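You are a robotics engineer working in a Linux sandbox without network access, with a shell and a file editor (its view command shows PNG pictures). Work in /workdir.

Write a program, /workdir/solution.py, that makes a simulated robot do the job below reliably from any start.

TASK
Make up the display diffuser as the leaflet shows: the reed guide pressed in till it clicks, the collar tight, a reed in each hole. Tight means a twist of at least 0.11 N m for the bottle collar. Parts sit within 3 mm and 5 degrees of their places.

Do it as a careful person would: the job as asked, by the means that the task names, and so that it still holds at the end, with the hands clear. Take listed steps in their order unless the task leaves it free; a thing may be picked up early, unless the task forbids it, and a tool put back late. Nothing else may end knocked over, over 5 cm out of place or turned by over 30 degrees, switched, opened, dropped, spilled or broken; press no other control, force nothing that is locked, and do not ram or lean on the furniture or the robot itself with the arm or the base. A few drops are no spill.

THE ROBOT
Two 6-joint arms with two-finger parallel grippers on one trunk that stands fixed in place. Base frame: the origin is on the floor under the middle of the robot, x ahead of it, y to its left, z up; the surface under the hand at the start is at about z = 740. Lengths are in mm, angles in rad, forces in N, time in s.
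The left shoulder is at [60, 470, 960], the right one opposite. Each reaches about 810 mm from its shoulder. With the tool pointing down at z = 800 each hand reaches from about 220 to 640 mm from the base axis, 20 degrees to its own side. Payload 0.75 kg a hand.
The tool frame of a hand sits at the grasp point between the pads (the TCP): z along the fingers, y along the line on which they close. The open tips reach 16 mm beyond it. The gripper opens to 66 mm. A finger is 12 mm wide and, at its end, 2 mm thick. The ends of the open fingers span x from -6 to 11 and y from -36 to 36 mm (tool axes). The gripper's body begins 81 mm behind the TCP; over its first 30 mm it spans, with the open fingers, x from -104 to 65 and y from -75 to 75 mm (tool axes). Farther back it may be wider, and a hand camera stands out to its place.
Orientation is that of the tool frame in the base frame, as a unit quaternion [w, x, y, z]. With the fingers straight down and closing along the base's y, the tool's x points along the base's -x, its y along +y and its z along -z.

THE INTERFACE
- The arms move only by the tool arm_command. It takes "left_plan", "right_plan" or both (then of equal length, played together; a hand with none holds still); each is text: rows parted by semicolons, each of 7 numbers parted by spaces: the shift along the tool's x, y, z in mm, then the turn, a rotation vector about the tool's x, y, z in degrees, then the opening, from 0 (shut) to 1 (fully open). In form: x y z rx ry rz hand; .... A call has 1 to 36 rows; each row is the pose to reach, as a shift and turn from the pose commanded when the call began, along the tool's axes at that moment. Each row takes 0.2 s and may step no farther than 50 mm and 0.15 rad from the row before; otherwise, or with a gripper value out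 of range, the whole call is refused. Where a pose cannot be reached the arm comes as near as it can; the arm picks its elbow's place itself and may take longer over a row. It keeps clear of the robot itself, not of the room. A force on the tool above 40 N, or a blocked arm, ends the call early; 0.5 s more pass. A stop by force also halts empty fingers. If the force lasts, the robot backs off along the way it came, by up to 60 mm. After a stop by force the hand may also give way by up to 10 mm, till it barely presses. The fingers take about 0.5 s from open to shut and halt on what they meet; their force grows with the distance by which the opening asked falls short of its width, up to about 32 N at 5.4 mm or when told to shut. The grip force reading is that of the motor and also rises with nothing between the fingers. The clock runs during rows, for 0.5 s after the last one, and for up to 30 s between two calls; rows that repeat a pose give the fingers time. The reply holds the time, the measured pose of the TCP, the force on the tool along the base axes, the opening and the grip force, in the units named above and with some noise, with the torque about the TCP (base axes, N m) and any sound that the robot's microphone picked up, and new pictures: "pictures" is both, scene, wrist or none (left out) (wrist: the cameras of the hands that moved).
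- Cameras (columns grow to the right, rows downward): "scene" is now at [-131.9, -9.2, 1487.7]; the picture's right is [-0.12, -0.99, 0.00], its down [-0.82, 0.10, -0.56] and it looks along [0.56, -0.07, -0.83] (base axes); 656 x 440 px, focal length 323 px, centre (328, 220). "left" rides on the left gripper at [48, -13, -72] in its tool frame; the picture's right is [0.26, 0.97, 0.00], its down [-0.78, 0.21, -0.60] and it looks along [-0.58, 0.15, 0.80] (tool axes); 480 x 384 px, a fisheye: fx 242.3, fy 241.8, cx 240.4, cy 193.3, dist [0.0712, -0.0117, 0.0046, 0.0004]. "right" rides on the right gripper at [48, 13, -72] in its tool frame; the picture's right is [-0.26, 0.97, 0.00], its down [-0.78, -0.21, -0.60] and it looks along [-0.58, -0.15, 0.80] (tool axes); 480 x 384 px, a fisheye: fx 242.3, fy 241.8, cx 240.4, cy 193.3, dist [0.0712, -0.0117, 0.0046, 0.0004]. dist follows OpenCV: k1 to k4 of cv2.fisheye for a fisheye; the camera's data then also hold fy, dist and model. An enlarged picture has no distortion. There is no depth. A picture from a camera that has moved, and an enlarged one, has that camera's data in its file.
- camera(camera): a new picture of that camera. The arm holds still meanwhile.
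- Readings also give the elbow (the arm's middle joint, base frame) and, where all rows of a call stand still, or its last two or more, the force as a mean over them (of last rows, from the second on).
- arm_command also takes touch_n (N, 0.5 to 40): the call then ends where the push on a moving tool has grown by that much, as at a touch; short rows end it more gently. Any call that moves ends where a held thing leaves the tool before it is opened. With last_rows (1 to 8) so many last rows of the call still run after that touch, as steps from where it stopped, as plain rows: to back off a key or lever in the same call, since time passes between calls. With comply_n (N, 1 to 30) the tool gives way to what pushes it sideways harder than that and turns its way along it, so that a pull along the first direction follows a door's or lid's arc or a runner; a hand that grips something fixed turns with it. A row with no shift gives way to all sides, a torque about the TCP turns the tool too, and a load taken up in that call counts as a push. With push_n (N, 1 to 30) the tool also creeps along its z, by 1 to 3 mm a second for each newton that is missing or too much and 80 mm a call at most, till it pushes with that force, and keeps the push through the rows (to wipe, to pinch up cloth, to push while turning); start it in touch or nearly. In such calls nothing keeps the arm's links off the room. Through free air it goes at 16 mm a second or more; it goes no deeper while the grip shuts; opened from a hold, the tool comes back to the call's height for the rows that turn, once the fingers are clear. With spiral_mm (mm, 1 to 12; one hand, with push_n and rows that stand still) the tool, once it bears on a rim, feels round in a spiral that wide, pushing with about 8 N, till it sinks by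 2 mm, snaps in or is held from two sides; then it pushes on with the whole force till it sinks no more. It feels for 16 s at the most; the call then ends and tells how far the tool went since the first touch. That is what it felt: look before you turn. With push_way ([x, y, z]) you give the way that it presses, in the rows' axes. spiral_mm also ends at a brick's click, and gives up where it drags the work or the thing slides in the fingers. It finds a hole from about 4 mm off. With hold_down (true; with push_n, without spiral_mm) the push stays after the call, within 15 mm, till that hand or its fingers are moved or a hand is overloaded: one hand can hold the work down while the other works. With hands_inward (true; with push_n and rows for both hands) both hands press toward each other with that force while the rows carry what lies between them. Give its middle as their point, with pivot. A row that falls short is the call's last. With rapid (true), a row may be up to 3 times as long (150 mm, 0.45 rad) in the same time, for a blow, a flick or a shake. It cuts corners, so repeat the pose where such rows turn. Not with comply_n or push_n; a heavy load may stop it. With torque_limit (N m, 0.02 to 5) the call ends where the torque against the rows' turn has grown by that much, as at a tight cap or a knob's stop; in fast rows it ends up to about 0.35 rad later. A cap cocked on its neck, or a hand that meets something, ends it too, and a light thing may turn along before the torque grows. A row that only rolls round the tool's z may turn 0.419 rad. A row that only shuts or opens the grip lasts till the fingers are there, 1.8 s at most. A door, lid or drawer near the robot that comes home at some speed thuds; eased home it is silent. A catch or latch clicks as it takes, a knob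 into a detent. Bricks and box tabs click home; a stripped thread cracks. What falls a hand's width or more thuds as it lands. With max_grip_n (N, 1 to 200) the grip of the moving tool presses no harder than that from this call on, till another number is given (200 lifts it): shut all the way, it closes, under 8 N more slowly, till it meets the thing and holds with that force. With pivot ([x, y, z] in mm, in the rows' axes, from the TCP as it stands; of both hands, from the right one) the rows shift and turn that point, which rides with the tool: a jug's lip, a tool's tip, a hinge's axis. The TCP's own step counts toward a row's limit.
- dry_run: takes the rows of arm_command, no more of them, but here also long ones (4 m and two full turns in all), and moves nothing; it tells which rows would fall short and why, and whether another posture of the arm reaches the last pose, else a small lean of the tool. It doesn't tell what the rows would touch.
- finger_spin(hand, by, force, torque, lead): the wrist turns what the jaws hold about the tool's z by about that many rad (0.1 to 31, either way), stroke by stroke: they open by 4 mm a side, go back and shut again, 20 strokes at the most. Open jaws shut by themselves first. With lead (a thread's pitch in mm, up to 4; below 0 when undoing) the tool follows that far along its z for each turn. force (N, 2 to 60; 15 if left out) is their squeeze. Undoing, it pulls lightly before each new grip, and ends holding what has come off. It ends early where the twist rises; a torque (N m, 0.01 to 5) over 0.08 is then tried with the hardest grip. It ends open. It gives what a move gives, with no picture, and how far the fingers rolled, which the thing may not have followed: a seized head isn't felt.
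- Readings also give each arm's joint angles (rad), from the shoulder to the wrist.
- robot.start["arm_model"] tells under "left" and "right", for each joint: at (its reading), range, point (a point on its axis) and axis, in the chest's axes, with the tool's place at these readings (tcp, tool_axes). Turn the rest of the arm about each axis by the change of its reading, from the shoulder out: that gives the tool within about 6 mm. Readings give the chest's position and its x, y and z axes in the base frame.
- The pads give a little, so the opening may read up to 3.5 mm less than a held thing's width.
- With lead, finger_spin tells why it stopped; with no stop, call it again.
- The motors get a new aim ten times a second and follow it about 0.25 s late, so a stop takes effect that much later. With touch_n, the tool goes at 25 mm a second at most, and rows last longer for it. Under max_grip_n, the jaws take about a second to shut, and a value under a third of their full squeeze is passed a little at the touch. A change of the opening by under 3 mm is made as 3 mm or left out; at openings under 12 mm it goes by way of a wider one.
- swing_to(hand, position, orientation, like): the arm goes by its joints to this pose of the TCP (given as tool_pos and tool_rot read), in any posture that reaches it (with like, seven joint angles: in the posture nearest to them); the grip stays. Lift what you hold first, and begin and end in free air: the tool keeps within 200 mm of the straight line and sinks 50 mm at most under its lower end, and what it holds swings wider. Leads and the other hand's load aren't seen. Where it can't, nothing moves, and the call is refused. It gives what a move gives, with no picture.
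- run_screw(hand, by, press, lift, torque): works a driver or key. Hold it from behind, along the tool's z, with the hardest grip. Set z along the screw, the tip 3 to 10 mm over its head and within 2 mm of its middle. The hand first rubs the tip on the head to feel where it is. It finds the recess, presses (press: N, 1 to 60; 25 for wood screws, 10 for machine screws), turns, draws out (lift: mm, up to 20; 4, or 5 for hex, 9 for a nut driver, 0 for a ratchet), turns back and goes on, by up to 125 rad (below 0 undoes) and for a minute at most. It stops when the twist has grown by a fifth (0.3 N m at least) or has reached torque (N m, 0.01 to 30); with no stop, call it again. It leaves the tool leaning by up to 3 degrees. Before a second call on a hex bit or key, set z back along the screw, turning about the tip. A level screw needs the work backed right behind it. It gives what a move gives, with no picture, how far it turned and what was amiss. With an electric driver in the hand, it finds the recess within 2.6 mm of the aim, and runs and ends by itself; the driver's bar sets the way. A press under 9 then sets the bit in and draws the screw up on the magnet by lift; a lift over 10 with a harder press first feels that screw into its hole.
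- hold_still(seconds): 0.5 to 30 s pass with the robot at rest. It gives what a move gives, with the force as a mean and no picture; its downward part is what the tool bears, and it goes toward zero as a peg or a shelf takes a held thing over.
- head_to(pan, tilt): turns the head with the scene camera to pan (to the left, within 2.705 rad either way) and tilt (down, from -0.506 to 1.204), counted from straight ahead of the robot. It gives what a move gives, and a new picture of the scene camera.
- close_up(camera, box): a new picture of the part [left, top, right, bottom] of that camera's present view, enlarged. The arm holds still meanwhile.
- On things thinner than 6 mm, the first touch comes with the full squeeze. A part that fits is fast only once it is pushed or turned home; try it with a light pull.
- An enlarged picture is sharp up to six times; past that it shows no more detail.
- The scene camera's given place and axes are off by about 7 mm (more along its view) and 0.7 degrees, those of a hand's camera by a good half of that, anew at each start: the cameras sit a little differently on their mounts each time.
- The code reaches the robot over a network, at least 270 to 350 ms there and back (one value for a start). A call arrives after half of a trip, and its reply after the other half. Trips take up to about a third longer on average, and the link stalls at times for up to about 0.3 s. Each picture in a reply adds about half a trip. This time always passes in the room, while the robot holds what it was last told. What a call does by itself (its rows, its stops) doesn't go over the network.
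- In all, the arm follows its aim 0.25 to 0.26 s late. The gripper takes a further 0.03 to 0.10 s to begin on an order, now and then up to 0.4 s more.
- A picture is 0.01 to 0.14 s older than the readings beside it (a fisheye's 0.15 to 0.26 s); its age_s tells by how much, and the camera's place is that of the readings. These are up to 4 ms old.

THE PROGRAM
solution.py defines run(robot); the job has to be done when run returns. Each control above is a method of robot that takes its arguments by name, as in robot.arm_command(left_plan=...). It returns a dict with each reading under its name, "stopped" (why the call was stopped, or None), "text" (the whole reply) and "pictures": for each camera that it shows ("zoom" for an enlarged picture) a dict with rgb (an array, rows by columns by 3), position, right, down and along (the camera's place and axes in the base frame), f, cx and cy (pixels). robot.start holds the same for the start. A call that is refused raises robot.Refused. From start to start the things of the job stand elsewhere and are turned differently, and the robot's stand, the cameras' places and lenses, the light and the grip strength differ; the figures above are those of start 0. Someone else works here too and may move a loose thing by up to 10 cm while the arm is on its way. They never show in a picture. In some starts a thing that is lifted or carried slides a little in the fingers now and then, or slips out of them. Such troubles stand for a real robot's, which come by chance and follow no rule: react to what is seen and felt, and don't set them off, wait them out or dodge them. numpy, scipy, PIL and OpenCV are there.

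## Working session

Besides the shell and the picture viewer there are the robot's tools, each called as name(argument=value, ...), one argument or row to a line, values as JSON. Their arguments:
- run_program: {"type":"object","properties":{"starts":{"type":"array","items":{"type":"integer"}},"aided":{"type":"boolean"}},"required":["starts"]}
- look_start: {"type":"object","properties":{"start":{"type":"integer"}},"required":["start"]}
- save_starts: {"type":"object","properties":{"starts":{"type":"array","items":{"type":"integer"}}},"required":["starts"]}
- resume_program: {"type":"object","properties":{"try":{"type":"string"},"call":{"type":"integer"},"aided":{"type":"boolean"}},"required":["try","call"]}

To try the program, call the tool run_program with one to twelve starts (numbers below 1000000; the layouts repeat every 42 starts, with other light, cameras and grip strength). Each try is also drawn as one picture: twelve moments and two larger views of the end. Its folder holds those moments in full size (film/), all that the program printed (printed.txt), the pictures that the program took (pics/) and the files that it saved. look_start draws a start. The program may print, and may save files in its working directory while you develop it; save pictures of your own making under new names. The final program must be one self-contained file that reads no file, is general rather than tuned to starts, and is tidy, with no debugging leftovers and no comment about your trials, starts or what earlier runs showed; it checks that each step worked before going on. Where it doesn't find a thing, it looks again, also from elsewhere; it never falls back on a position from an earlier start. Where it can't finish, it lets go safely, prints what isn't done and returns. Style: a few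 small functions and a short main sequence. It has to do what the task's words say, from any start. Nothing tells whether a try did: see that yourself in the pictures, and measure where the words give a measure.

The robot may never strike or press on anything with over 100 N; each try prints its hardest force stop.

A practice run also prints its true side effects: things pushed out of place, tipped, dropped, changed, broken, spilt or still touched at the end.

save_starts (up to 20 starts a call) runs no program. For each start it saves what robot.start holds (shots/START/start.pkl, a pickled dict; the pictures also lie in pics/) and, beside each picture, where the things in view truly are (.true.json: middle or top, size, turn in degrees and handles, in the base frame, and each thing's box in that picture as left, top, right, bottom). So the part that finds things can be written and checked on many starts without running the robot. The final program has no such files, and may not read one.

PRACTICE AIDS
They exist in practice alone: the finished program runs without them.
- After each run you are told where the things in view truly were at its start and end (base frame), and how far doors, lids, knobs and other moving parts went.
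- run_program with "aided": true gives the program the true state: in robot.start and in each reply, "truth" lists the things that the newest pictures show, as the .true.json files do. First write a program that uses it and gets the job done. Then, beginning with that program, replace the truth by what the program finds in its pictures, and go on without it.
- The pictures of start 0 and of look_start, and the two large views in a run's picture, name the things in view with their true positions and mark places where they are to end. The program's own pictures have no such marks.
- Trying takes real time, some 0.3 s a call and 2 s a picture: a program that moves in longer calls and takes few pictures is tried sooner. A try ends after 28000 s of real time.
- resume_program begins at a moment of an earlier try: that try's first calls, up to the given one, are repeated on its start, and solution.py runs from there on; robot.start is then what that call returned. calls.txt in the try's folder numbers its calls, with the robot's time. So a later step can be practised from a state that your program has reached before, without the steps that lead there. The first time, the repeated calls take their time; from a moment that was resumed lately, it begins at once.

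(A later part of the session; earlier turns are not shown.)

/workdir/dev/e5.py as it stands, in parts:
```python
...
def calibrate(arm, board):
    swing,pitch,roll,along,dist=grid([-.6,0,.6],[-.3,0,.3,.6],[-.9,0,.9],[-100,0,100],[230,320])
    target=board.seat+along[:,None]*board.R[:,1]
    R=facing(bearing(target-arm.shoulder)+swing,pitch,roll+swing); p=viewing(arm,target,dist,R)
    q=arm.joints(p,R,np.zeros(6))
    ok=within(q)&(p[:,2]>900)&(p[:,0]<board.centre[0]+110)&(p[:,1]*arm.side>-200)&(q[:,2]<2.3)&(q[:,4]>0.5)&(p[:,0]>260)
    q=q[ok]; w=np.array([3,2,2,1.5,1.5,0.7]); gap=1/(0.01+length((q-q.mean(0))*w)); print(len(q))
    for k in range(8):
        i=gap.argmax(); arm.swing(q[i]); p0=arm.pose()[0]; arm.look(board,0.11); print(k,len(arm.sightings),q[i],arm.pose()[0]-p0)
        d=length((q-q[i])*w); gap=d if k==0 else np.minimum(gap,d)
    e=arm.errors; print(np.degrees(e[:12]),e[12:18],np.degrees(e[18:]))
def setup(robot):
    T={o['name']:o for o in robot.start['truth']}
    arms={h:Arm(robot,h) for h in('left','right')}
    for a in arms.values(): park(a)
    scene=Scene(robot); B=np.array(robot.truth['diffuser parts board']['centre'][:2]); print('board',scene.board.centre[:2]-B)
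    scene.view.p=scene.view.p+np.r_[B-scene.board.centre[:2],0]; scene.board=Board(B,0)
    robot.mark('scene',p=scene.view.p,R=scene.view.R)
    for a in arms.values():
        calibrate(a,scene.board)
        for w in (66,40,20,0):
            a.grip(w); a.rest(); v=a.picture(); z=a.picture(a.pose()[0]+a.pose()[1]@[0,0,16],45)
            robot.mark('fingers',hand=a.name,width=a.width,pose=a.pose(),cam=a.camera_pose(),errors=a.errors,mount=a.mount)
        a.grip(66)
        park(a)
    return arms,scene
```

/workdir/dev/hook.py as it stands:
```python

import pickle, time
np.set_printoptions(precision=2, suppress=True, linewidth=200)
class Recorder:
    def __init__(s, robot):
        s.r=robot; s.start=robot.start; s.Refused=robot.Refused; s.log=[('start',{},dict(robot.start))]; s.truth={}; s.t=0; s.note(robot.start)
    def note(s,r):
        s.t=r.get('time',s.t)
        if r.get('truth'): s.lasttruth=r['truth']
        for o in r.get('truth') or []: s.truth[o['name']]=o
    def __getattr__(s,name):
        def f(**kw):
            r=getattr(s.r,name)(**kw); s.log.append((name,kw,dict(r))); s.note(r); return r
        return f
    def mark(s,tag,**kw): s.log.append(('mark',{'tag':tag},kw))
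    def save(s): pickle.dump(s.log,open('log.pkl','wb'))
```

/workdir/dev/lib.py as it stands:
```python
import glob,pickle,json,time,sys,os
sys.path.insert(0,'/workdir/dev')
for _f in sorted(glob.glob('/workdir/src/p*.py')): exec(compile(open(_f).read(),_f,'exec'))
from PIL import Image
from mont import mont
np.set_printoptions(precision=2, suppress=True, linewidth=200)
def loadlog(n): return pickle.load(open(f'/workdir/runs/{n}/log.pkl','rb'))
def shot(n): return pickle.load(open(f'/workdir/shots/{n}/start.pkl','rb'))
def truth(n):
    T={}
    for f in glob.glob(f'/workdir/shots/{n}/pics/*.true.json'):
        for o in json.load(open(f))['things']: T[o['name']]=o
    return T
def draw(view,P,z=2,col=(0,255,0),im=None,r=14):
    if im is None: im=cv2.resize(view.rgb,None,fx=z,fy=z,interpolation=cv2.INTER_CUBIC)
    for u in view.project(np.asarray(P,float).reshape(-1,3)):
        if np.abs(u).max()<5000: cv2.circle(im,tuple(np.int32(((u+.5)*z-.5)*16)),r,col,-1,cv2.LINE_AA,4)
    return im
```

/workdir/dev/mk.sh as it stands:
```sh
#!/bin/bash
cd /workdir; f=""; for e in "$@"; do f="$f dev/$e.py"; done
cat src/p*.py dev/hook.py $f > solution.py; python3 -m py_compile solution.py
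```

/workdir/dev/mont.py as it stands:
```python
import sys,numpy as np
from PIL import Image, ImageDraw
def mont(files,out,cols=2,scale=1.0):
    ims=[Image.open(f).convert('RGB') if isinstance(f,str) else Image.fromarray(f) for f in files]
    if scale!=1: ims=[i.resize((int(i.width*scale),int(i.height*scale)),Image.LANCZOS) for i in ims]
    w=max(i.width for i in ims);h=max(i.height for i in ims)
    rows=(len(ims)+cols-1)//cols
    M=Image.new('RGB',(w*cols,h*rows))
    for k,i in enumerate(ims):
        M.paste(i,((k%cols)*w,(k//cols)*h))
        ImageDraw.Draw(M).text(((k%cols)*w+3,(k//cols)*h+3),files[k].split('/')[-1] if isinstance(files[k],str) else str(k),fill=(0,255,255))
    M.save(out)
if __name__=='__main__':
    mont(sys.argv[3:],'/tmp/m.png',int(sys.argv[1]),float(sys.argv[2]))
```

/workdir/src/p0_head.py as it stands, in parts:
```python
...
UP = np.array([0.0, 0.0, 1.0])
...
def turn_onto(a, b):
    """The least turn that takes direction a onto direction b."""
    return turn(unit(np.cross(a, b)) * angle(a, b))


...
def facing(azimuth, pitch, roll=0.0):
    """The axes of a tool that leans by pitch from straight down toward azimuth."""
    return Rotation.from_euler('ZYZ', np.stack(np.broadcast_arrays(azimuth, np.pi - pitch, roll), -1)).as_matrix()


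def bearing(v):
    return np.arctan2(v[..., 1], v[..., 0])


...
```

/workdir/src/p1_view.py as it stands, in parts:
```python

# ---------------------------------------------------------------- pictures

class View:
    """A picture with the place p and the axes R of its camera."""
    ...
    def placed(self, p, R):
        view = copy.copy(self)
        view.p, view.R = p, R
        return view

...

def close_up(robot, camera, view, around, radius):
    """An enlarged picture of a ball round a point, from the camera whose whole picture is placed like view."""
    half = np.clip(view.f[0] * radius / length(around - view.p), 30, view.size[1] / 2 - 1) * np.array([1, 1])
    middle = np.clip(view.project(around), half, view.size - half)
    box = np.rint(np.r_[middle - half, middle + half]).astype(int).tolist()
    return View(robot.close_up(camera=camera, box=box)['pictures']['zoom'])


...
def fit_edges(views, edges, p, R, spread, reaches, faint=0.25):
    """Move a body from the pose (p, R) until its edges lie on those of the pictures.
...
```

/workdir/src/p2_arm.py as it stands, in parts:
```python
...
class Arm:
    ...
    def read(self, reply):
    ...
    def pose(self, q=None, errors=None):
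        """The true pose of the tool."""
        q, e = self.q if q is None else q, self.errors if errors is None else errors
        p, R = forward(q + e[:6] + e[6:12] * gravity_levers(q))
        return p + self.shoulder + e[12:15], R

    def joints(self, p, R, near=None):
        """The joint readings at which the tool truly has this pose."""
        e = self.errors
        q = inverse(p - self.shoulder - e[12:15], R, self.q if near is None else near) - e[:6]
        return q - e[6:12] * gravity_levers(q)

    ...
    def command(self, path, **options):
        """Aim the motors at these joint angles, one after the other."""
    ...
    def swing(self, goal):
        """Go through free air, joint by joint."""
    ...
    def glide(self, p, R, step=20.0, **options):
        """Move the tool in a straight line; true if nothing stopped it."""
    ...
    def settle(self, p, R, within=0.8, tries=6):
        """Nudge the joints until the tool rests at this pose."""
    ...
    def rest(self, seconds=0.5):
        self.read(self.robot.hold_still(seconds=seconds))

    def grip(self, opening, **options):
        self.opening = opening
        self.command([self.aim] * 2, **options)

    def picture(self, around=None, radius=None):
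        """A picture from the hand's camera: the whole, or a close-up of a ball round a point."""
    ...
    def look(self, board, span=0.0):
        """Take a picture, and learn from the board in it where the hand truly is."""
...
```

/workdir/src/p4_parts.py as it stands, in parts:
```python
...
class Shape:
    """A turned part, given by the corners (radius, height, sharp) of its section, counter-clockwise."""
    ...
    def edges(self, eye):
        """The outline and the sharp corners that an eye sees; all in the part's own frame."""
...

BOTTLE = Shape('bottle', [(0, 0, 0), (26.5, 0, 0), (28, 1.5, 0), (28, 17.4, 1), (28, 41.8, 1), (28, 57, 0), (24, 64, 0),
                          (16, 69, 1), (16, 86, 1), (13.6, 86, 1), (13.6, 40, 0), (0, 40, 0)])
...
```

View /tmp/m.png

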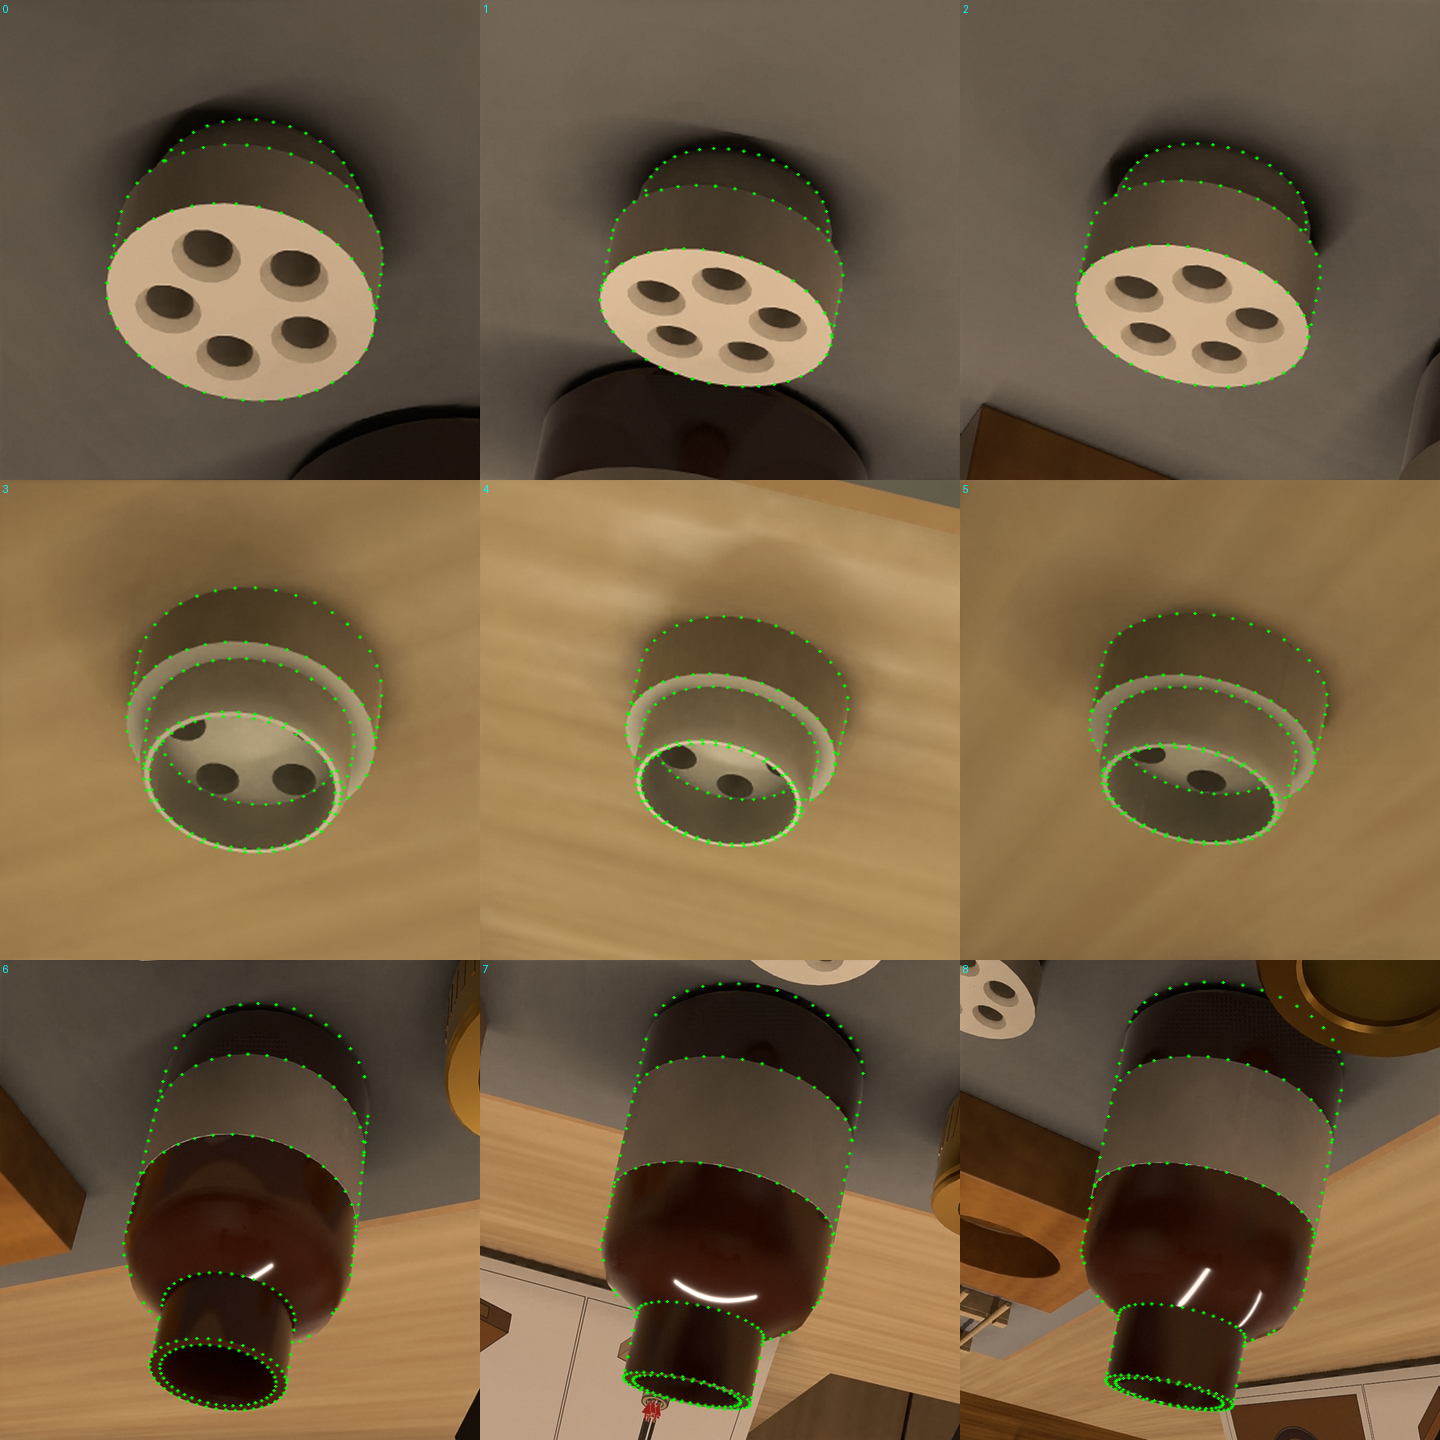

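```bash
cd /workdir; python3 - <<'EOF'
s=open('/workdir/src/p4_parts.py').read()
a=s.index("BOTTLE = Shape")
s=s[:a]+'''BOTTLE = Shape('bottle', [(0, 0, 0), (27, 0, 0), (28, 1.5, 0), (28, 17.4, 1), (28, 41.8, 1), (28, 56.2, 0), (23.2, 64.2, 0),
                          (16, 69, 1), (16, 86, 1), (13.6, 86, 1), (13.6, 40, 0), (0, 40, 0)])
GUIDE = Shape('reed guide', [(0, 7, 0), (11.1, 7, 1), (11.1, 0, 1), (11.9, 0, 1), (12.6, 7, 1), (15, 7, 1), (15, 15, 1),
                             (0, 15, 0)])
COLLAR = Shape('collar', [(17, 0, 1), (21, 0, 1), (21, 23.3, 0), (20.3, 24, 1), (14, 24, 1), (13.2, 23.2, 0), (13.2, 22, 0),
                          (17, 22, 0)])
'''
open('/workdir/src/p4_parts.py','w').write(s)
EOF
cat > dev/e7.py <<'EOF'
def say(a,tag):
    r=a.reply; h=a.name; p,R=a.pose()
    extra=[l for l in r['text'].split('\n') if not l.startswith(('left_','right_','time','chest','head','left joints','right joints'))]
    print('%6.1f'%r['time'],tag,p,'tilt',np.degrees(R[:2,2]),'roll %.2f'%a.q[5],'F',a.force,'T',r[h+'_wrist_torque'],'w',a.width,'g',r[h+'_grip_force'],r['stopped'],extra)
def see(robot,a,b,S,p,R,spread,tag,look=True):
    if look: a.look(b)
    else: a.rest()
    v=a.picture(p,1.25*np.hypot(S.radius,S.height/2)); f=fit_edges([v],S.edges,p,R,spread,(24,16,10,6,3,2,2))
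    robot.mark('see',name=S.name,cam=(v.p,v.R),p=f.p,R=f.R,tag2=tag); print('see',tag,S.name,f.p,np.degrees(f.R[:2,2]),'%.2f'%f.support)
    return f
def pick(robot,a,b,S,name,dz,roll=0):
    c=np.array(robot.truth[name]['centre']); R=facing(bearing(c-a.shoulder),0,roll); g=c+dz*UP
    a.swing(a.joints(np.r_[c[:2],950],R)); a.glide(g+55*UP,R)
    f=see(robot,a,b,S,c,np.eye(3),[3,3,.3,.01,.01,.01],'before'); g=f.p+dz*UP
    a.glide(g+15*UP,R); a.settle(g+15*UP,R); a.glide(g,R,step=5); a.settle(g,R); say(a,'at')
    a.grip(0); a.rest(); say(a,'shut'); p,R1=a.pose(); hp,hR=(f.p-p)@R1,R1.T@f.R
    a.glide(np.r_[g[:2],g[2]+40],R); a.glide(np.r_[g[:2],910],R); a.rest(); say(a,'lifted'); p,R1=a.pose()
    f=see(robot,a,b,S,p+R1@hp,R1@hR,[3,3,3,.05,.05,.05],'held'); p,R1=a.pose()
    print('hand',hp,'->',(f.p-p)@R1,np.degrees((R1.T@f.R)[:2,2]))
    return (f.p-p)@R1,R1.T@f.R[:,2]
def over(a,c,hp,hax,roll=0):
    R=facing(bearing(c-a.shoulder),0,roll); R=turn_onto(R@hax,UP)@R
    return c-R@hp,R
def run(robot):
    robot=Recorder(robot)
    try:
        arms,scene=setup(robot); b=scene.board; a=arms['left']; seat=b.seat
        hp,hax=pick(robot,a,b,BOTTLE,'diffuser bottle',43)
        p,R=over(a,seat+43*UP,hp,hax); a.glide(p+70*UP,R); a.glide(p+24*UP,R); a.look(b); a.settle(p+21*UP,R); say(a,'above')
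        scene.picture(seat+50*UP,80)
        for k in range(6):
            a.glide(p+(16-4*k)*UP,R,step=2,touch_n=8); say(a,'down %d'%(16-4*k))
        scene.picture(seat+50*UP,80); print(robot.truth['diffuser bottle'])
        a.glide(a.pose()[0]+0*UP,R); a.grip(66); a.glide(p+60*UP,R); say(a,'free')
        f=see(robot,a,b,BOTTLE,seat+43*UP,np.eye(3),[2,2,2,.02,.02,.02],'seated'); top=f.p+43*f.R[:,2]; print(robot.truth['diffuser bottle'])
        a.glide(np.r_[p[:2],950],R)
        hp,hax=pick(robot,a,b,GUIDE,'reed guide',16.5)
        p,R=over(a,top+0.5*UP,hp,hax); a.glide(p+50*UP,R); a.glide(p+14*UP,R); a.look(b); a.settle(p+11*UP,R); say(a,'above'); scene.picture(top,40); a.picture(top,40)
        for k in range(5):
            a.glide(p+(8-3*k)*UP,R,step=1.5,touch_n=8); say(a,'down %d'%(8-3*k))
        scene.picture(top,40); print(robot.truth['reed guide'])
        a.grip(45); a.glide(p+40*UP,R); f=see(robot,a,b,GUIDE,top+2*UP,np.eye(3),[2,2,3,.05,.05,.05],'set'); scene.picture(top,40)
        a.grip(0); p=top+(8+16)*UP; a.glide(p+10*UP,R); a.settle(p+10*UP,R); a.glide(p-6*UP,R,step=2,touch_n=4); say(a,'touch')
        for n in (8,14,20,26):
            a.command([a.aim]*8,push_n=n); say(a,'push %d'%n)
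        a.glide(p+50*UP,R); a.grip(66); f=see(robot,a,b,GUIDE,top+2*UP,np.eye(3),[2,2,3,.05,.05,.05],'pressed'); scene.picture(top,40); print(robot.truth['reed guide'])
        a.glide(np.r_[p[:2],950],R)
        hp,hax=pick(robot,a,b,COLLAR,'bottle collar',10)
        p,R=over(a,top-2*UP,hp,hax); a.glide(p+60*UP,R); a.glide(p+30*UP,R); a.look(b); a.settle(p+26*UP,R); say(a,'above'); scene.picture(top,40); a.picture(top,40)
        for k in range(7):
            a.glide(p+(22-4*k)*UP,R,step=2,touch_n=8); say(a,'down %d'%(22-4*k))
            if a.reply['stopped']: break
        scene.picture(top,40); print(robot.truth['bottle collar'],robot.truth['diffuser bottle'])
        for k in range(8):
            a.read(robot.arm_command(left_plan=';'.join('0 0 0 0 0 %f 0'%(6*i) for i in range(1,6)),push_n=4)); say(a,'turn')
            scene.picture(top-30*UP,70); print([(robot.truth[n]['centre'],robot.truth[n]['yaw']) for n in ('bottle collar','diffuser bottle','teak plinth')])
            if a.q[5]>2.4: break
    finally: robot.save()
EOF
dev/mk.sh e5 e7
```

```text
(no output)
```

run_program(
  starts=[0],
  aided=true,
)

```text
start 0: the program ran to its end; ended at 395 s after 299 calls; force stops 0; side effects: df collar is still touched; picture: runs/008_start0/film.png
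truly, at the start (base frame, mm): diffuser bottle middle [420.0, 200.0, 792.0], turned -90.0 degrees; diffuser reed middle [336.0, -140.0, 762.0], turned -180.0 degrees; diffuser reed middle [358.0, -140.0, 762.0], turned -180.0 degrees; diffuser reed middle [380.0, -140.0, 762.0], turned -180.0 degrees; diffuser reed middle [402.0, -140.0, 762.0], turned -180.0 degrees; diffuser reed middle [424.0, -140.0, 762.0], turned -180.0 degrees; reed guide middle [355.0, 200.0, 756.0], turned -56.0 degrees; bottle collar middle [411.0, 271.0, 761.0], turned 16.0 degrees; diffuser parts board middle [380.0, 50.0, 751.0], turned -90.0 degrees; teak plinth middle [390.0, 70.0, 761.0], turned -90.0 degrees
truly, at the end (base frame, mm): diffuser bottle middle [425.0, 194.0, 792.0], turned -84.0 degrees; diffuser reed middle [336.0, -140.0, 762.0], turned 180.0 degrees; diffuser reed middle [358.0, -140.0, 762.0], turned 180.0 degrees; diffuser reed middle [380.0, -140.0, 762.0], turned 180.0 degrees; diffuser reed middle [402.0, -140.0, 762.0], turned 180.0 degrees; diffuser reed middle [424.0, -140.0, 762.0], turned 180.0 degrees; reed guide middle [397.0, 71.0, 769.0], turned -53.0 degrees; bottle collar middle [395.0, 72.0, 778.0], turned -155.0 degrees; teak plinth middle [392.0, 68.0, 761.0], turned -90.0 degrees; diffuser parts board middle [380.0, 50.0, 751.0], turned -90.0 degrees; diffuser leaflet middle [733.0, 41.0, 873.0], turned -95.0 degrees
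5
hand [0.07 0.33 9.65] -> [-0.43 -0.2  11.81] [-2.55  0.14]
 371.4 above [388.41  72.13 884.69] tilt [ 1.58 -1.78] roll -0.01 F [ 1.1 -3.3  0.1] T [0.05, 0.05, -0.07] w 39.5 g 32.0 None []
 374.2 down 22 [387.97  72.23 878.27] tilt [ 1.49 -1.67] roll -0.02 F [ 1.  -0.9  1.2] T [0.03, 0.03, -0.06] w 39.5 g 32.2 None []
 375.5 down 18 [388.44  72.05 874.82] tilt [ 1.7  -1.95] roll -0.02 F [ 1.4 -1.2  0.6] T [0.02, 0.03, -0.02] w 39.5 g 32.1 None []
 376.8 down 14 [389.2   71.31 870.63] tilt [ 1.92 -2.17] roll -0.02 F [ 0.3 -0.9  2. ] T [0.06, 0.05, -0.04] w 39.5 g 32.0 None []
 378.0 down 10 [388.8   73.28 866.62] tilt [ 1.85 -1.67] roll -0.02 F [ 1.  -0.2  1.8] T [0.02, 0.05, -0.07] w 39.5 g 32.3 None []
 379.4 down 6 [388.19  72.29 862.57] tilt [ 1.83 -1.95] roll -0.02 F [ 0.1 -1.   0.6] T [0.09, -0.01, -0.05] w 39.5 g 32.0 None []
 380.8 down 2 [387.81  72.48 858.74] tilt [ 1.63 -1.72] roll -0.02 F [-1.4  2.2  0.4] T [0.08, -0.01, -0.02] w 39.5 g 32.0 None []
 382.0 down -2 [387.94  72.47 854.21] tilt [ 1.49 -1.55] roll -0.02 F [-0.5  0.1  1.1] T [0.03, 0.04, 0.05] w 39.5 g 32.1 None []
{'name': 'bottle collar', 'centre': [389.0, 72.0, 841.0], 'size': [42.0, 42.0, 24.0], 'yaw': -5.0, 'tilt': 1, 'foot_top_z': [828.0, 853.0]} {'name': 'diffuser bottle', 'centre': [425.0, 194.0, 792.0], 'size': [56.0, 56.0, 86.0], 'yaw': -84.0, 'tilt': 0, 'foot_top_z': [749.0, 835.0]}
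 384.6 turn [388.62  72.22 839.93] tilt [ 1.57 -1.5 ] roll 0.51 F [-1.6  1.7  0.8] T [-0.03, -0.08, 0.08] w 39.5 g 31.9 None []
[([390.0, 72.0, 826.0], -35.0), ([425.0, 194.0, 792.0], -84.0), ([392.0, 68.0, 761.0], -90.0)]
 387.2 turn [389.89  71.6  825.71] tilt [ 1.86 -1.6 ] roll 1.03 F [-0.5 -0.8  0.9] T [0.05, 0.01, 0.04] w 39.5 g 31.8 None []
[([392.0, 71.0, 812.0], -65.0), ([425.0, 194.0, 792.0], -84.0), ([392.0, 68.0, 761.0], -90.0)]
 389.6 turn [389.6   72.4  810.65] tilt [ 1.57 -1.49] roll 1.55 F [-1.5  0.7  0.8] T [0.08, 0.04, 0.0] w 39.5 g 31.8 None []
[([392.0, 71.0, 797.0], -95.0), ([425.0, 194.0, 792.0], -84.0), ([392.0, 68.0, 761.0], -90.0)]
 392.0 turn [393.52  71.54 801.4 ] tilt [ 2.2  -2.01] roll 2.08 F [-0.3  1.5  5.6] T [-0.01, -0.03, 0.06] w 39.5 g 31.8 None []
[([396.0, 70.0, 788.0], -125.0), ([425.0, 194.0, 792.0], -84.0), ([392.0, 68.0, 761.0], -90.0)]
 394.6 turn [392.49  73.6  791.08] tilt [ 1.74 -1.5 ] roll 2.59 F [-0.4  0.   2.3] T [0.04, 0.06, 0.08] w 39.5 g 31.9 None []
[([395.0, 72.0, 778.0], -155.0), ([425.0, 194.0, 792.0], -84.0), ([392.0, 68.0, 761.0], -90.0)]
```

```bash
cd /workdir; sed -n '22,62p' runs/008_start0/printed.txt | cut -c1-200; cat > dev/seen.py <<'EOF'
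from lib import *
SH={s.name:s for s in(BOTTLE,GUIDE,COLLAR)}
log=loadlog(sys.argv[1]); ims=[]
for n,kw,r in log:
    if n in('camera','close_up'): last=r['pictures']['zoom' if n=='close_up' else kw['camera']]
    if n=='mark' and kw['tag']=='see':
        v=View(last).placed(*r['cam']); S=SH[r['name']]; ims.append(draw(v,S.edges((v.p-r['p'])@r['R'])[0]@r['R'].T+r['p'],1,r=16))
mont(ims,'/tmp/m.png',4,0.8)
EOF
cd dev; python3 seen.py 008_start0
```

```text
see before bottle [420.   200.47 792.98] [0.01 0.31] 0.83
 152.2 at [420.33 200.97 835.96] tilt [-0.12  0.19] roll -0.02 F [-1.5  2.8 -0.9] T [-0.08, 0.0, -0.03] w 65.8 g 0.2 None []
 155.2 shut [421.37 199.64 836.39] tilt [ 0.16 -0.06] roll -0.02 F [1.1 0.5 0.2] T [0.0, -0.05, -0.04] w 31.0 g 32.2 None []
 158.7 lifted [418.42 201.5  873.65] tilt [-0.4   0.38] roll -0.02 F [-1.8  2.5  0.6] T [-0.08, -0.06, -0.01] w 0.0 g 25.4 None []
see held bottle [419.84 202.54 814.3 ] [ 2.84 -1.34] 0.37
hand [ 1.71 -0.2  43.41] -> [-0.7   0.6  59.71] [-2.62  0.69]
 176.3 above [387.03  71.15 879.4 ] tilt [ 2.04 -1.73] roll -0.02 F [-1.   2.3 -1.1] T [-0.01, -0.08, 0.01] w 0.0 g 24.8 None []
 178.7 down 16 [386.38  72.2  874.11] tilt [ 2.21 -1.93] roll -0.02 F [ 0.1 -1.4  1.8] T [0.06, 0.0, -0.01] w 0.0 g 25.1 None []
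 180.1 down 12 [386.86  73.59 869.03] tilt [ 2.12 -1.2 ] roll -0.03 F [-3.7  5.7 -0.4] T [-0.05, -0.02, -0.04] w 0.0 g 24.6 None []
 181.4 down 8 [387.03  71.91 865.73] tilt [ 2.03 -1.47] roll -0.03 F [-1.2  1.3  1.4] T [0.06, -0.01, 0.06] w 0.0 g 25.8 None []
 182.8 down 4 [387.29  71.74 863.36] tilt [ 2.23 -1.73] roll -0.03 F [-0.8 -0.2  1.2] T [0.07, 0.03, -0.04] w 0.0 g 24.6 None []
 184.3 down 0 [388.45  71.47 858.39] tilt [ 2.47 -1.7 ] roll -0.03 F [-0.1 -0.2  1.7] T [0.1, 0.05, -0.01] w 0.0 g 25.2 None []
 185.8 down -4 [388.05  71.97 856.07] tilt [ 2.44 -1.63] roll -0.03 F [ 1.8 -1.   1.2] T [0.08, 0.02, -0.05] w 0.0 g 25.1 None []
{'name': 'diffuser bottle', 'centre': [418.0, 202.0, 792.0], 'size': [56.0, 56.0, 86.0], 'yaw': -87.0, 'tilt': 0, 'foot_top_z': [749.0, 835.0]}
 190.9 free [386.12  73.22 914.16] tilt [ 1.69 -0.94] roll -0.03 F [-0.2  0.4 -2. ] T [-0.05, -0.04, 0.06] w 66.0 g 0.1 None []
see seated bottle [388.91  70.93 805.29] [0.23 0.07] 0.23
{'name': 'diffuser bottle', 'centre': [418.0, 202.0, 792.0], 'size': [56.0, 56.0, 86.0], 'yaw': -87.0, 'tilt': 0, 'foot_top_z': [749.0, 835.0]}
see before reed guide [355.   200.61 756.89] [-0.03  0.09] 0.97
 228.6 at [354.8  200.64 772.91] tilt [-0.07 -0.04] roll -0.01 F [ 1.1 -0.2 -1.1] T [-0.02, -0.06, 0.04] w 66.0 g 0.1 None []
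 231.9 shut [355.32 200.26 773.02] tilt [ 0.08 -0.14] roll -0.01 F [ 2.  -1.3 -0.8] T [0.02, 0.06, -0.03] w 28.8 g 32.1 None []
 236.8 lifted [353.47 200.71 910.85] tilt [-0.09 -0.08] roll -0.02 F [ 0.   0.3 -2.6] T [-0.06, -0.04, -0.03] w 28.8 g 32.2 None []
see held reed guide [353.68 200.97 895.73] [-0.05  0.19] 0.86
hand [ 0.52  0.05 16.13] -> [ 0.45 -0.51 16.51] [ 0.02 -0.02]
 258.9 above [390.31  70.61 876.01] tilt [ 0.14 -0.13] roll -0.01 F [ 3.7 -4.2 -0.5] T [-0.03, 0.0, 0.02] w 28.8 g 32.0 None []
 261.6 down 8 [390.12  70.92 874.49] tilt [ 0.18 -0.18] roll -0.01 F [ 2.  -2.3  1.3] T [0.0, 0.05, -0.04] w 28.8 g 32.1 None []
 263.1 down 5 [389.61  71.7  872.37] tilt [0.   0.06] roll -0.01 F [-2.6  3.7  0.3] T [-0.1, -0.03, -0.03] w 28.8 g 32.0 None []
 264.8 down 2 [389.97  70.81 869.28] tilt [ 0.11 -0.1 ] roll -0.01 F [0.1 0.  1. ] T [0.06, 0.03, 0.03] w 28.8 g 31.6 None []
 266.4 down -1 [391.01  70.33 864.58] tilt [ 0.19 -0.17] roll -0.01 F [ 0.2 -0.9  1. ] T [0.02, 0.01, 0.01] w 28.8 g 31.8 None []
 267.9 down -4 [390.54  70.73 862.58] tilt [ 0.19 -0.17] roll -0.01 F [ 1.3 -0.6  1.5] T [0.06, 0.1, 0.02] w 28.8 g 31.3 None []
{'name': 'reed guide', 'centre': [391.0, 71.0, 845.0], 'size': [30.0, 29.0, 15.0], 'yaw': -64.0, 'tilt': 0, 'foot_top_z': [838.0, 853.0]}
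see set reed guide [389.65  70.22 843.88] [ 8.34 -5.97] 0.04
 295.3 touch [388.66  70.72 871.5 ] tilt [ 0.19 -0.33] roll -0.02 F [ 0.  -0.7  2.4] T [0.04, 0.0, 0.01] w 0.0 g 25.2 None []
 297.8 push 8 [388.96  70.63 844.14] tilt [ 0.2  -0.35] roll -0.02 F [ 1.9 -0.7  1.3] T [0.04, 0.06, 0.0] w 0.0 g 24.6 None []
 300.2 push 14 [390.42  72.17 796.84] tilt [ 0.29 -0.18] roll -0.02 F [ 0.6 -0.6  1.3] T [0.0, 0.08, -0.01] w 0.0 g 25.3 None []
 302.7 push 20 [392.01  72.17 784.65] tilt [ 0.54 -0.47] roll -0.02 F [-6.8  7.  22.7] T [0.11, -0.03, 0.01] w 0.0 g 24.8 None []
 305.2 push 26 [392.76  71.1  784.58] tilt [ 0.79 -0.76] roll -0.02 F [-9.6 10.8 27.1] T [0.14, -0.05, 0.01] w 0.0 g 24.6 None []
see pressed reed guide [387.32  70.16 849.96] [ 0.07 -1.34] 0.06
{'name': 'reed guide', 'centre': [406.0, 68.0, 769.0], 'size': [30.0, 29.0, 15.0], 'yaw': -86.0, 'tilt': 72, 'foot_top_z': [747.0, 790.0]}
see before collar [411.33 272.   762.43] [ 0.14 -0.01] 0.78
 349.9 at [410.88 272.07 771.89] tilt [-0.13  0.09] roll -0.02 F [-1.8  1.4 -0.5] T [0.02, -0.06, -0.06] w 65.8 g 0.1 None []
 353.3 shut [411.24 271.67 772.09] tilt [-0.05  0.02] roll -0.02 F [0.6 0.4 0. ] T [0.01, 0.04, -0.02] w 39.5 g 31.9 None []
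```

View /tmp/m.png

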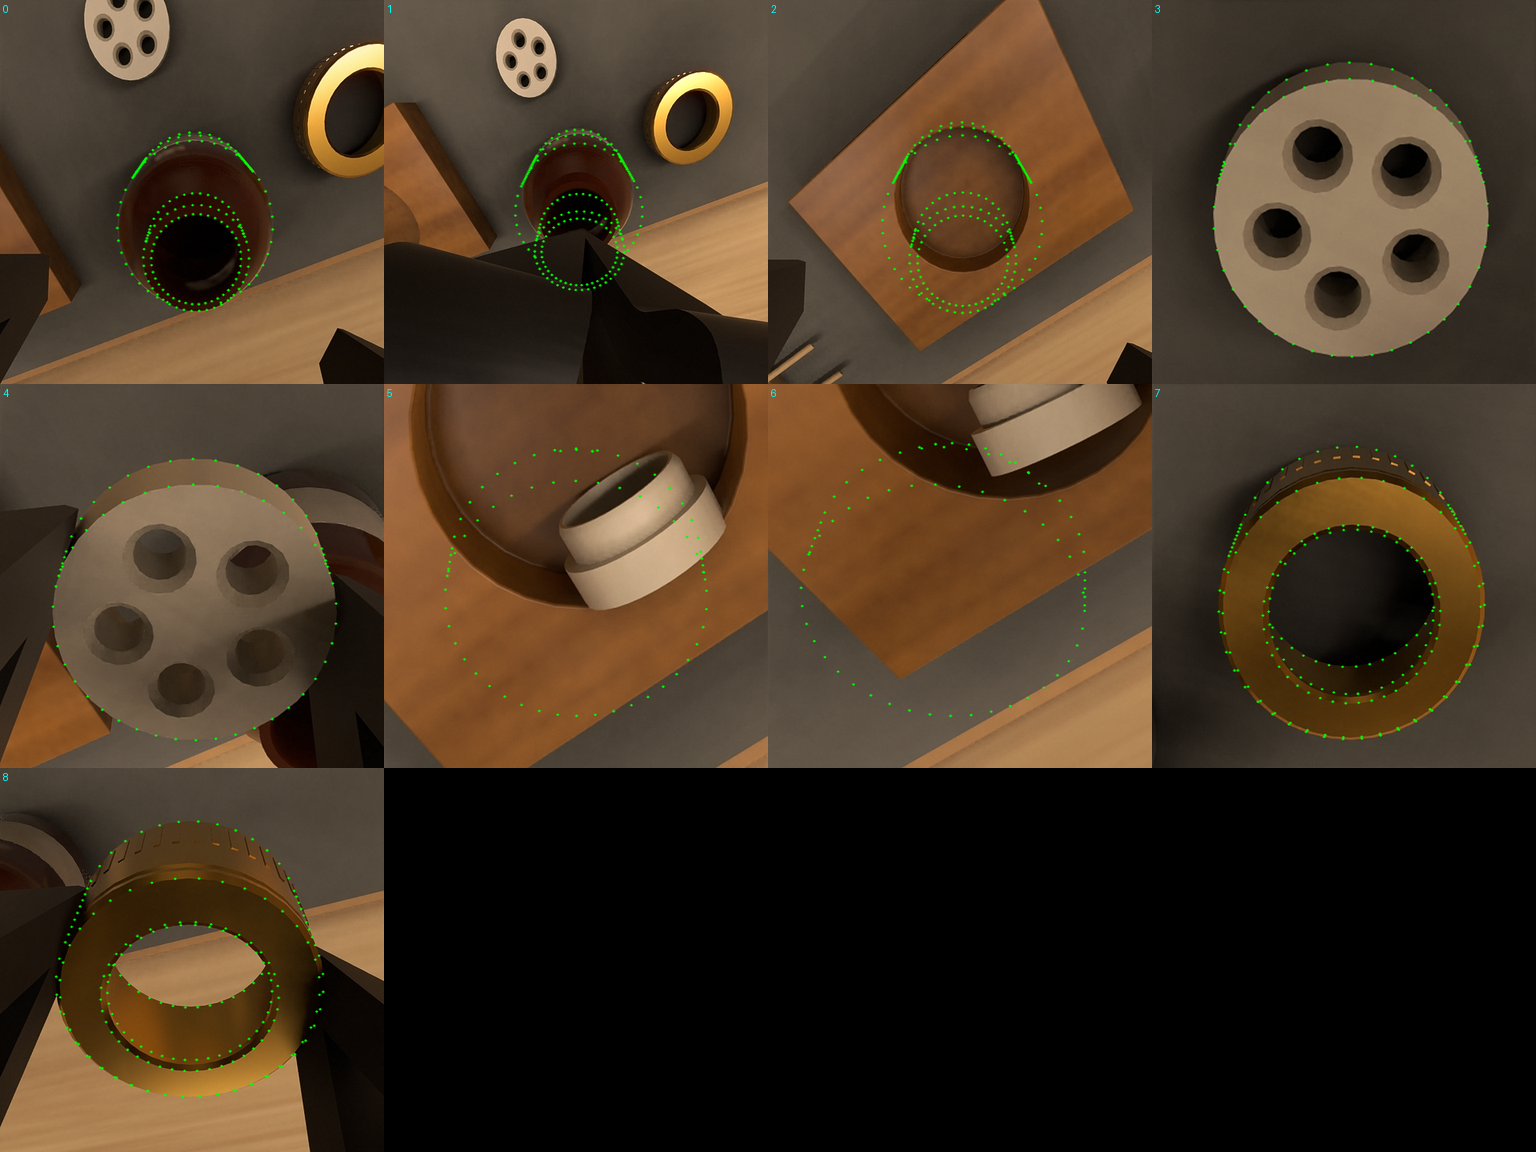

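```bash
cd /workdir/dev; cat > calls.py <<'EOF'
from lib import *
log=loadlog(sys.argv[1]); t0,t1=float(sys.argv[2]),float(sys.argv[3]); h=sys.argv[4] if len(sys.argv)>4 else 'left'; k=0
for n,kw,r in log[1:]:
    if n=='mark': continue
    k+=1
    if t0<=r['time']<=t1:
        extra=[l for l in r['text'].split('\n') if not l.startswith(('left_','right_','time','chest','head','left joints','right joints'))]
        print(k,r['time'],n,{a:b for a,b in kw.items() if 'plan' not in a and a not in('position','orientation','like','box')},r[h+'_tool_pos'],'F',r[h+'_contact_force'],'T',r[h+'_wrist_torque'],'w',r[h+'_gripper_width'],r[h+'_grip_force'],r['stopped'] or '',extra or '')
EOF
python3 calls.py 008_start0 150 162; python3 calls.py 008_start0 228 238
```

```text
Traceback (most recent call last):
  File "/workdir/dev/calls.py", line 6, in <module>
    if t0<=r['time']<=t1:
           ~^^^^^^^^
KeyError: 'time'
Traceback (most recent call last):
  File "/workdir/dev/calls.py", line 6, in <module>
    if t0<=r['time']<=t1:
           ~^^^^^^^^
KeyError: 'time'
```

```bash
cd /workdir/dev; sed -i "s/if t0<=r\['time'\]<=t1:/if t0<=r.get('time',-1)<=t1:/" calls.py; python3 calls.py 008_start0 150 162; python3 calls.py 008_start0 228 238
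```

```text
113 150.7 arm_command {} [424.2, 202.3, 834.2] F [-1.6, 2.6, -1.2] T [-0.04, 0.0, -0.06] w 65.8 0.1  
114 152.2 hold_still {'seconds': 0.5} [424.3, 202.1, 834.5] F [-1.5, 2.8, -0.9] T [-0.08, 0.0, -0.03] w 65.8 0.2  
115 153.8 arm_command {} [425.3, 200.8, 834.8] F [-0.5, -0.1, -0.3] T [-0.04, -0.07, -0.03] w 31.0 32.3  
116 155.2 hold_still {'seconds': 0.5} [425.3, 200.7, 834.9] F [1.1, 0.5, 0.2] T [0.0, -0.05, -0.04] w 31.0 32.2  
117 156.5 arm_command {} [423.5, 202.5, 870.5] F [-0.4, 0.1, -2.4] T [-0.08, -0.03, -0.03] w 17.8 0.2  
118 157.3 arm_command {} [423.3, 202.7, 871.5] F [0.7, 0.1, -2.1] T [-0.09, -0.02, 0.01] w 0.0 24.4 stopped in row 1 (left hand): the held thing left the tool; the commanded pose is now the measured one ['stopped in row 1 (left hand): the held thing left the tool; the commanded pose is now the measured one']
119 158.7 hold_still {'seconds': 0.5} [422.9, 203.0, 872.1] F [-1.8, 2.5, 0.6] T [-0.08, -0.06, -0.01] w 0.0 25.4  
120 160.1 hold_still {'seconds': 0.5} [423.0, 202.9, 872.1] F [-2.3, 2.6, 0.0] T [-0.07, -0.03, 0.04] w 0.0 25.0  
174 228.6 hold_still {'seconds': 0.5} [358.1, 201.8, 772.8] F [1.1, -0.2, -1.1] T [-0.02, -0.06, 0.04] w 66.0 0.1  
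175 230.6 arm_command {} [358.6, 201.5, 772.8] F [1.5, -1.4, -0.1] T [0.03, 0.09, 0.04] w 28.8 32.1  
176 231.9 hold_still {'seconds': 0.5} [358.6, 201.4, 772.9] F [2.0, -1.3, -0.8] T [0.02, 0.06, -0.03] w 28.8 32.1  
177 233.5 arm_command {} [357.9, 202.5, 811.7] F [0.0, 0.8, -2.9] T [-0.04, -0.08, -0.02] w 28.8 31.5  
178 235.3 arm_command {} [358.7, 203.6, 909.1] F [0.4, 0.1, -1.9] T [-0.03, -0.01, 0.02] w 28.8 32.3  
179 236.8 hold_still {'seconds': 0.5} [359.1, 203.3, 909.9] F [0.0, 0.3, -2.6] T [-0.06, -0.04, -0.03] w 28.8 32.2  
```

```bash
cd /workdir; python3 - <<'EOF'
s=open('/workdir/dev/e7.py').read()
s=s.replace("r['stopped'],extra)","'droop',a.droop*1000,extra)")
s=s.replace("""    f=see(robot,a,b,S,p+R1@hp,R1@hR,[3,3,3,.05,.05,.05],'held')""","""    if a.width<10:
        a.grip(66); a.glide(np.r_[g[:2],950],R); robot.camera(camera='scene'); return pick(robot,a,b,S,name,dz,roll)
    f=see(robot,a,b,S,p+R1@hp,R1@hR,[3,3,3,.05,.05,.05],'held')""")
s=s.replace("scene.picture(seat+50*UP,80); print(robot.truth['diffuser bottle'])","scene.picture(seat+50*UP,80); print(robot.truth['diffuser bottle'],robot.truth['teak plinth'])")
open('/workdir/dev/e7.py','w').write(s)
s=open('/workdir/dev/e5.py').read()
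s=s.replace("def setup(robot):","def setup(robot,hands=('left',)):").replace("""    for a in arms.values():
        calibrate(a,scene.board)
        for w in (66,40,20,0):""","""    for a in map(arms.get,hands):
        calibrate(a,scene.board)
        for w in ():""").replace("; print(k,len(arm.sightings),q[i],arm.pose()[0]-p0)","")
open('/workdir/dev/e5.py','w').write(s)
EOF
dev/mk.sh e5 e7
```

```text
(no output)
```

run_program(
  starts=[0],
  aided=true,
)

```text
start 0: the program ran to its end; ended at 316 s after 234 calls; force stops 0; side effects: df collar is still touched; picture: runs/009_start0/film.png
truly, at the start (base frame, mm): diffuser bottle middle [420.0, 200.0, 792.0], turned -90.0 degrees; diffuser reed middle [336.0, -140.0, 762.0], turned -180.0 degrees; diffuser reed middle [358.0, -140.0, 762.0], turned -180.0 degrees; diffuser reed middle [380.0, -140.0, 762.0], turned -180.0 degrees; diffuser reed middle [402.0, -140.0, 762.0], turned -180.0 degrees; diffuser reed middle [424.0, -140.0, 762.0], turned -180.0 degrees; reed guide middle [355.0, 200.0, 756.0], turned -56.0 degrees; bottle collar middle [411.0, 271.0, 761.0], turned 16.0 degrees; diffuser parts board middle [380.0, 50.0, 751.0], turned -90.0 degrees; teak plinth middle [390.0, 70.0, 761.0], turned -90.0 degrees
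truly, at the end (base frame, mm): diffuser bottle middle [393.0, 38.0, 804.0], turned -97.0 degrees; diffuser reed middle [336.0, -140.0, 762.0], turned 180.0 degrees; diffuser reed middle [358.0, -140.0, 762.0], turned 180.0 degrees; diffuser reed middle [380.0, -140.0, 762.0], turned 180.0 degrees; diffuser reed middle [402.0, -140.0, 762.0], turned 180.0 degrees; diffuser reed middle [424.0, -140.0, 762.0], turned 180.0 degrees; reed guide middle [324.0, 61.0, 763.0], turned 40.0 degrees; bottle collar middle [403.0, 83.0, 835.0], turned -147.0 degrees; teak plinth middle [391.0, 68.0, 761.0], turned -90.0 degrees; diffuser parts board middle [380.0, 50.0, 751.0], turned -90.0 degrees; diffuser leaflet middle [733.0, 41.0, 873.0], turned -95.0 degrees
-0.02, -0.02] w 39.5 g 31.9 droop [ -0.97 -11.8   -9.55  -2.21   0.37  -1.91] []
 297.1 down 14 [386.58  69.09 874.07] tilt [ 1.88 -2.13] roll -0.02 F [-4.2  3.9  7.4] T [0.06, -0.03, 0.09] w 39.5 g 31.8 droop [-0.97 -5.43 -9.55 -2.21 -0.39 -0.76] []
 298.9 down 10 [389.05  67.66 873.7 ] tilt [ 2.48 -2.59] roll -0.02 F [-0.9  2.7 13.6] T [0.18, -0.11, 0.07] w 39.5 g 31.9 droop [-0.97  4.66 -5.27 -2.21 -0.39 -0.76] []
 301.1 down 6 [390.27  67.52 871.21] tilt [ 2.53 -2.63] roll -0.02 F [ 0.2  1.1 21.2] T [0.19, -0.2, 0.04] w 39.8 g 32.2 droop [-0.97 14.25  6.27 -3.11 -0.72 -0.76] []
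 303.2 down 2 [384.12  75.83 846.42] tilt [-0.    0.32] roll -0.02 F [-4.4  5.4  0.1] T [-0.04, 0.01, 0.01] w 39.5 g 32.1 droop [-0.97 14.25  6.27 -3.11 -0.72 -0.76] ["stopped in row 6 (left hand): the force on the tool changed by as much as was asked; the commanded pose now lies on the row's line, as far along as the tool got"]
{'name': 'bottle collar', 'centre': [385.0, 76.0, 838.0], 'size': [42.0, 42.0, 24.0], 'yaw': 1.0, 'tilt': 34, 'foot_top_z': [811.0, 865.0]} {'name': 'diffuser bottle', 'centre': [401.0, 60.0, 804.0], 'size': [56.0, 56.0, 86.0], 'yaw': -102.0, 'tilt': 28, 'foot_top_z': [748.0, 861.0]}
 305.7 turn [388.99  76.81 846.13] tilt [ 0.29 -0.18] roll 0.51 F [-0.9  3.8  7.2] T [-0.06, -0.05, 0.15] w 39.5 g 32.0 droop [-0.97 14.25  6.27 -3.11 -0.72 -0.76] []
[([390.0, 77.0, 838.0], -28.0), ([400.0, 54.0, 805.0], -104.0), ([392.0, 69.0, 761.0], -90.0)]
 308.2 turn [388.08  77.2  840.83] tilt [-0.03  0.36] roll 1.03 F [-1.9  3.7  4. ] T [-0.07, -0.05, 0.11] w 39.5 g 32.2 droop [-0.97 14.25  6.27 -3.11 -0.72 -0.76] []
[([390.0, 78.0, 833.0], -58.0), ([401.0, 48.0, 801.0], -110.0), ([392.0, 69.0, 761.0], -90.0)]
 310.8 turn [395.47  82.66 841.14] tilt [0.39 0.44] roll 1.55 F [1.9 2.8 9. ] T [-0.07, -0.01, 0.14] w 39.5 g 32.5 droop [-0.97 14.25  6.27 -3.11 -0.72 -0.76] []
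[([398.0, 83.0, 833.0], -88.0), ([400.0, 46.0, 802.0], -112.0), ([392.0, 69.0, 761.0], -90.0)]
 313.3 turn [397.81  83.2  842.29] tilt [0.6  0.27] roll 2.07 F [3.6 1.1 5.8] T [-0.09, -0.03, 0.16] w 39.5 g 32.0 droop [-0.97 14.25  6.27 -3.11 -0.72 -0.76] []
[([400.0, 82.0, 834.0], -118.0), ([396.0, 41.0, 803.0], -102.0), ([392.0, 68.0, 761.0], -90.0)]
 315.7 turn [400.32  84.24 843.04] tilt [0.97 0.32] roll 2.60 F [6.  0.6 5. ] T [0.05, -0.13, 0.12] w 39.5 g 32.0 droop [-0.97 14.25  6.27 -3.11 -0.72 -0.76] []
[([403.0, 83.0, 835.0], -147.0), ([393.0, 38.0, 804.0], -97.0), ([391.0, 68.0, 761.0], -90.0)]
```

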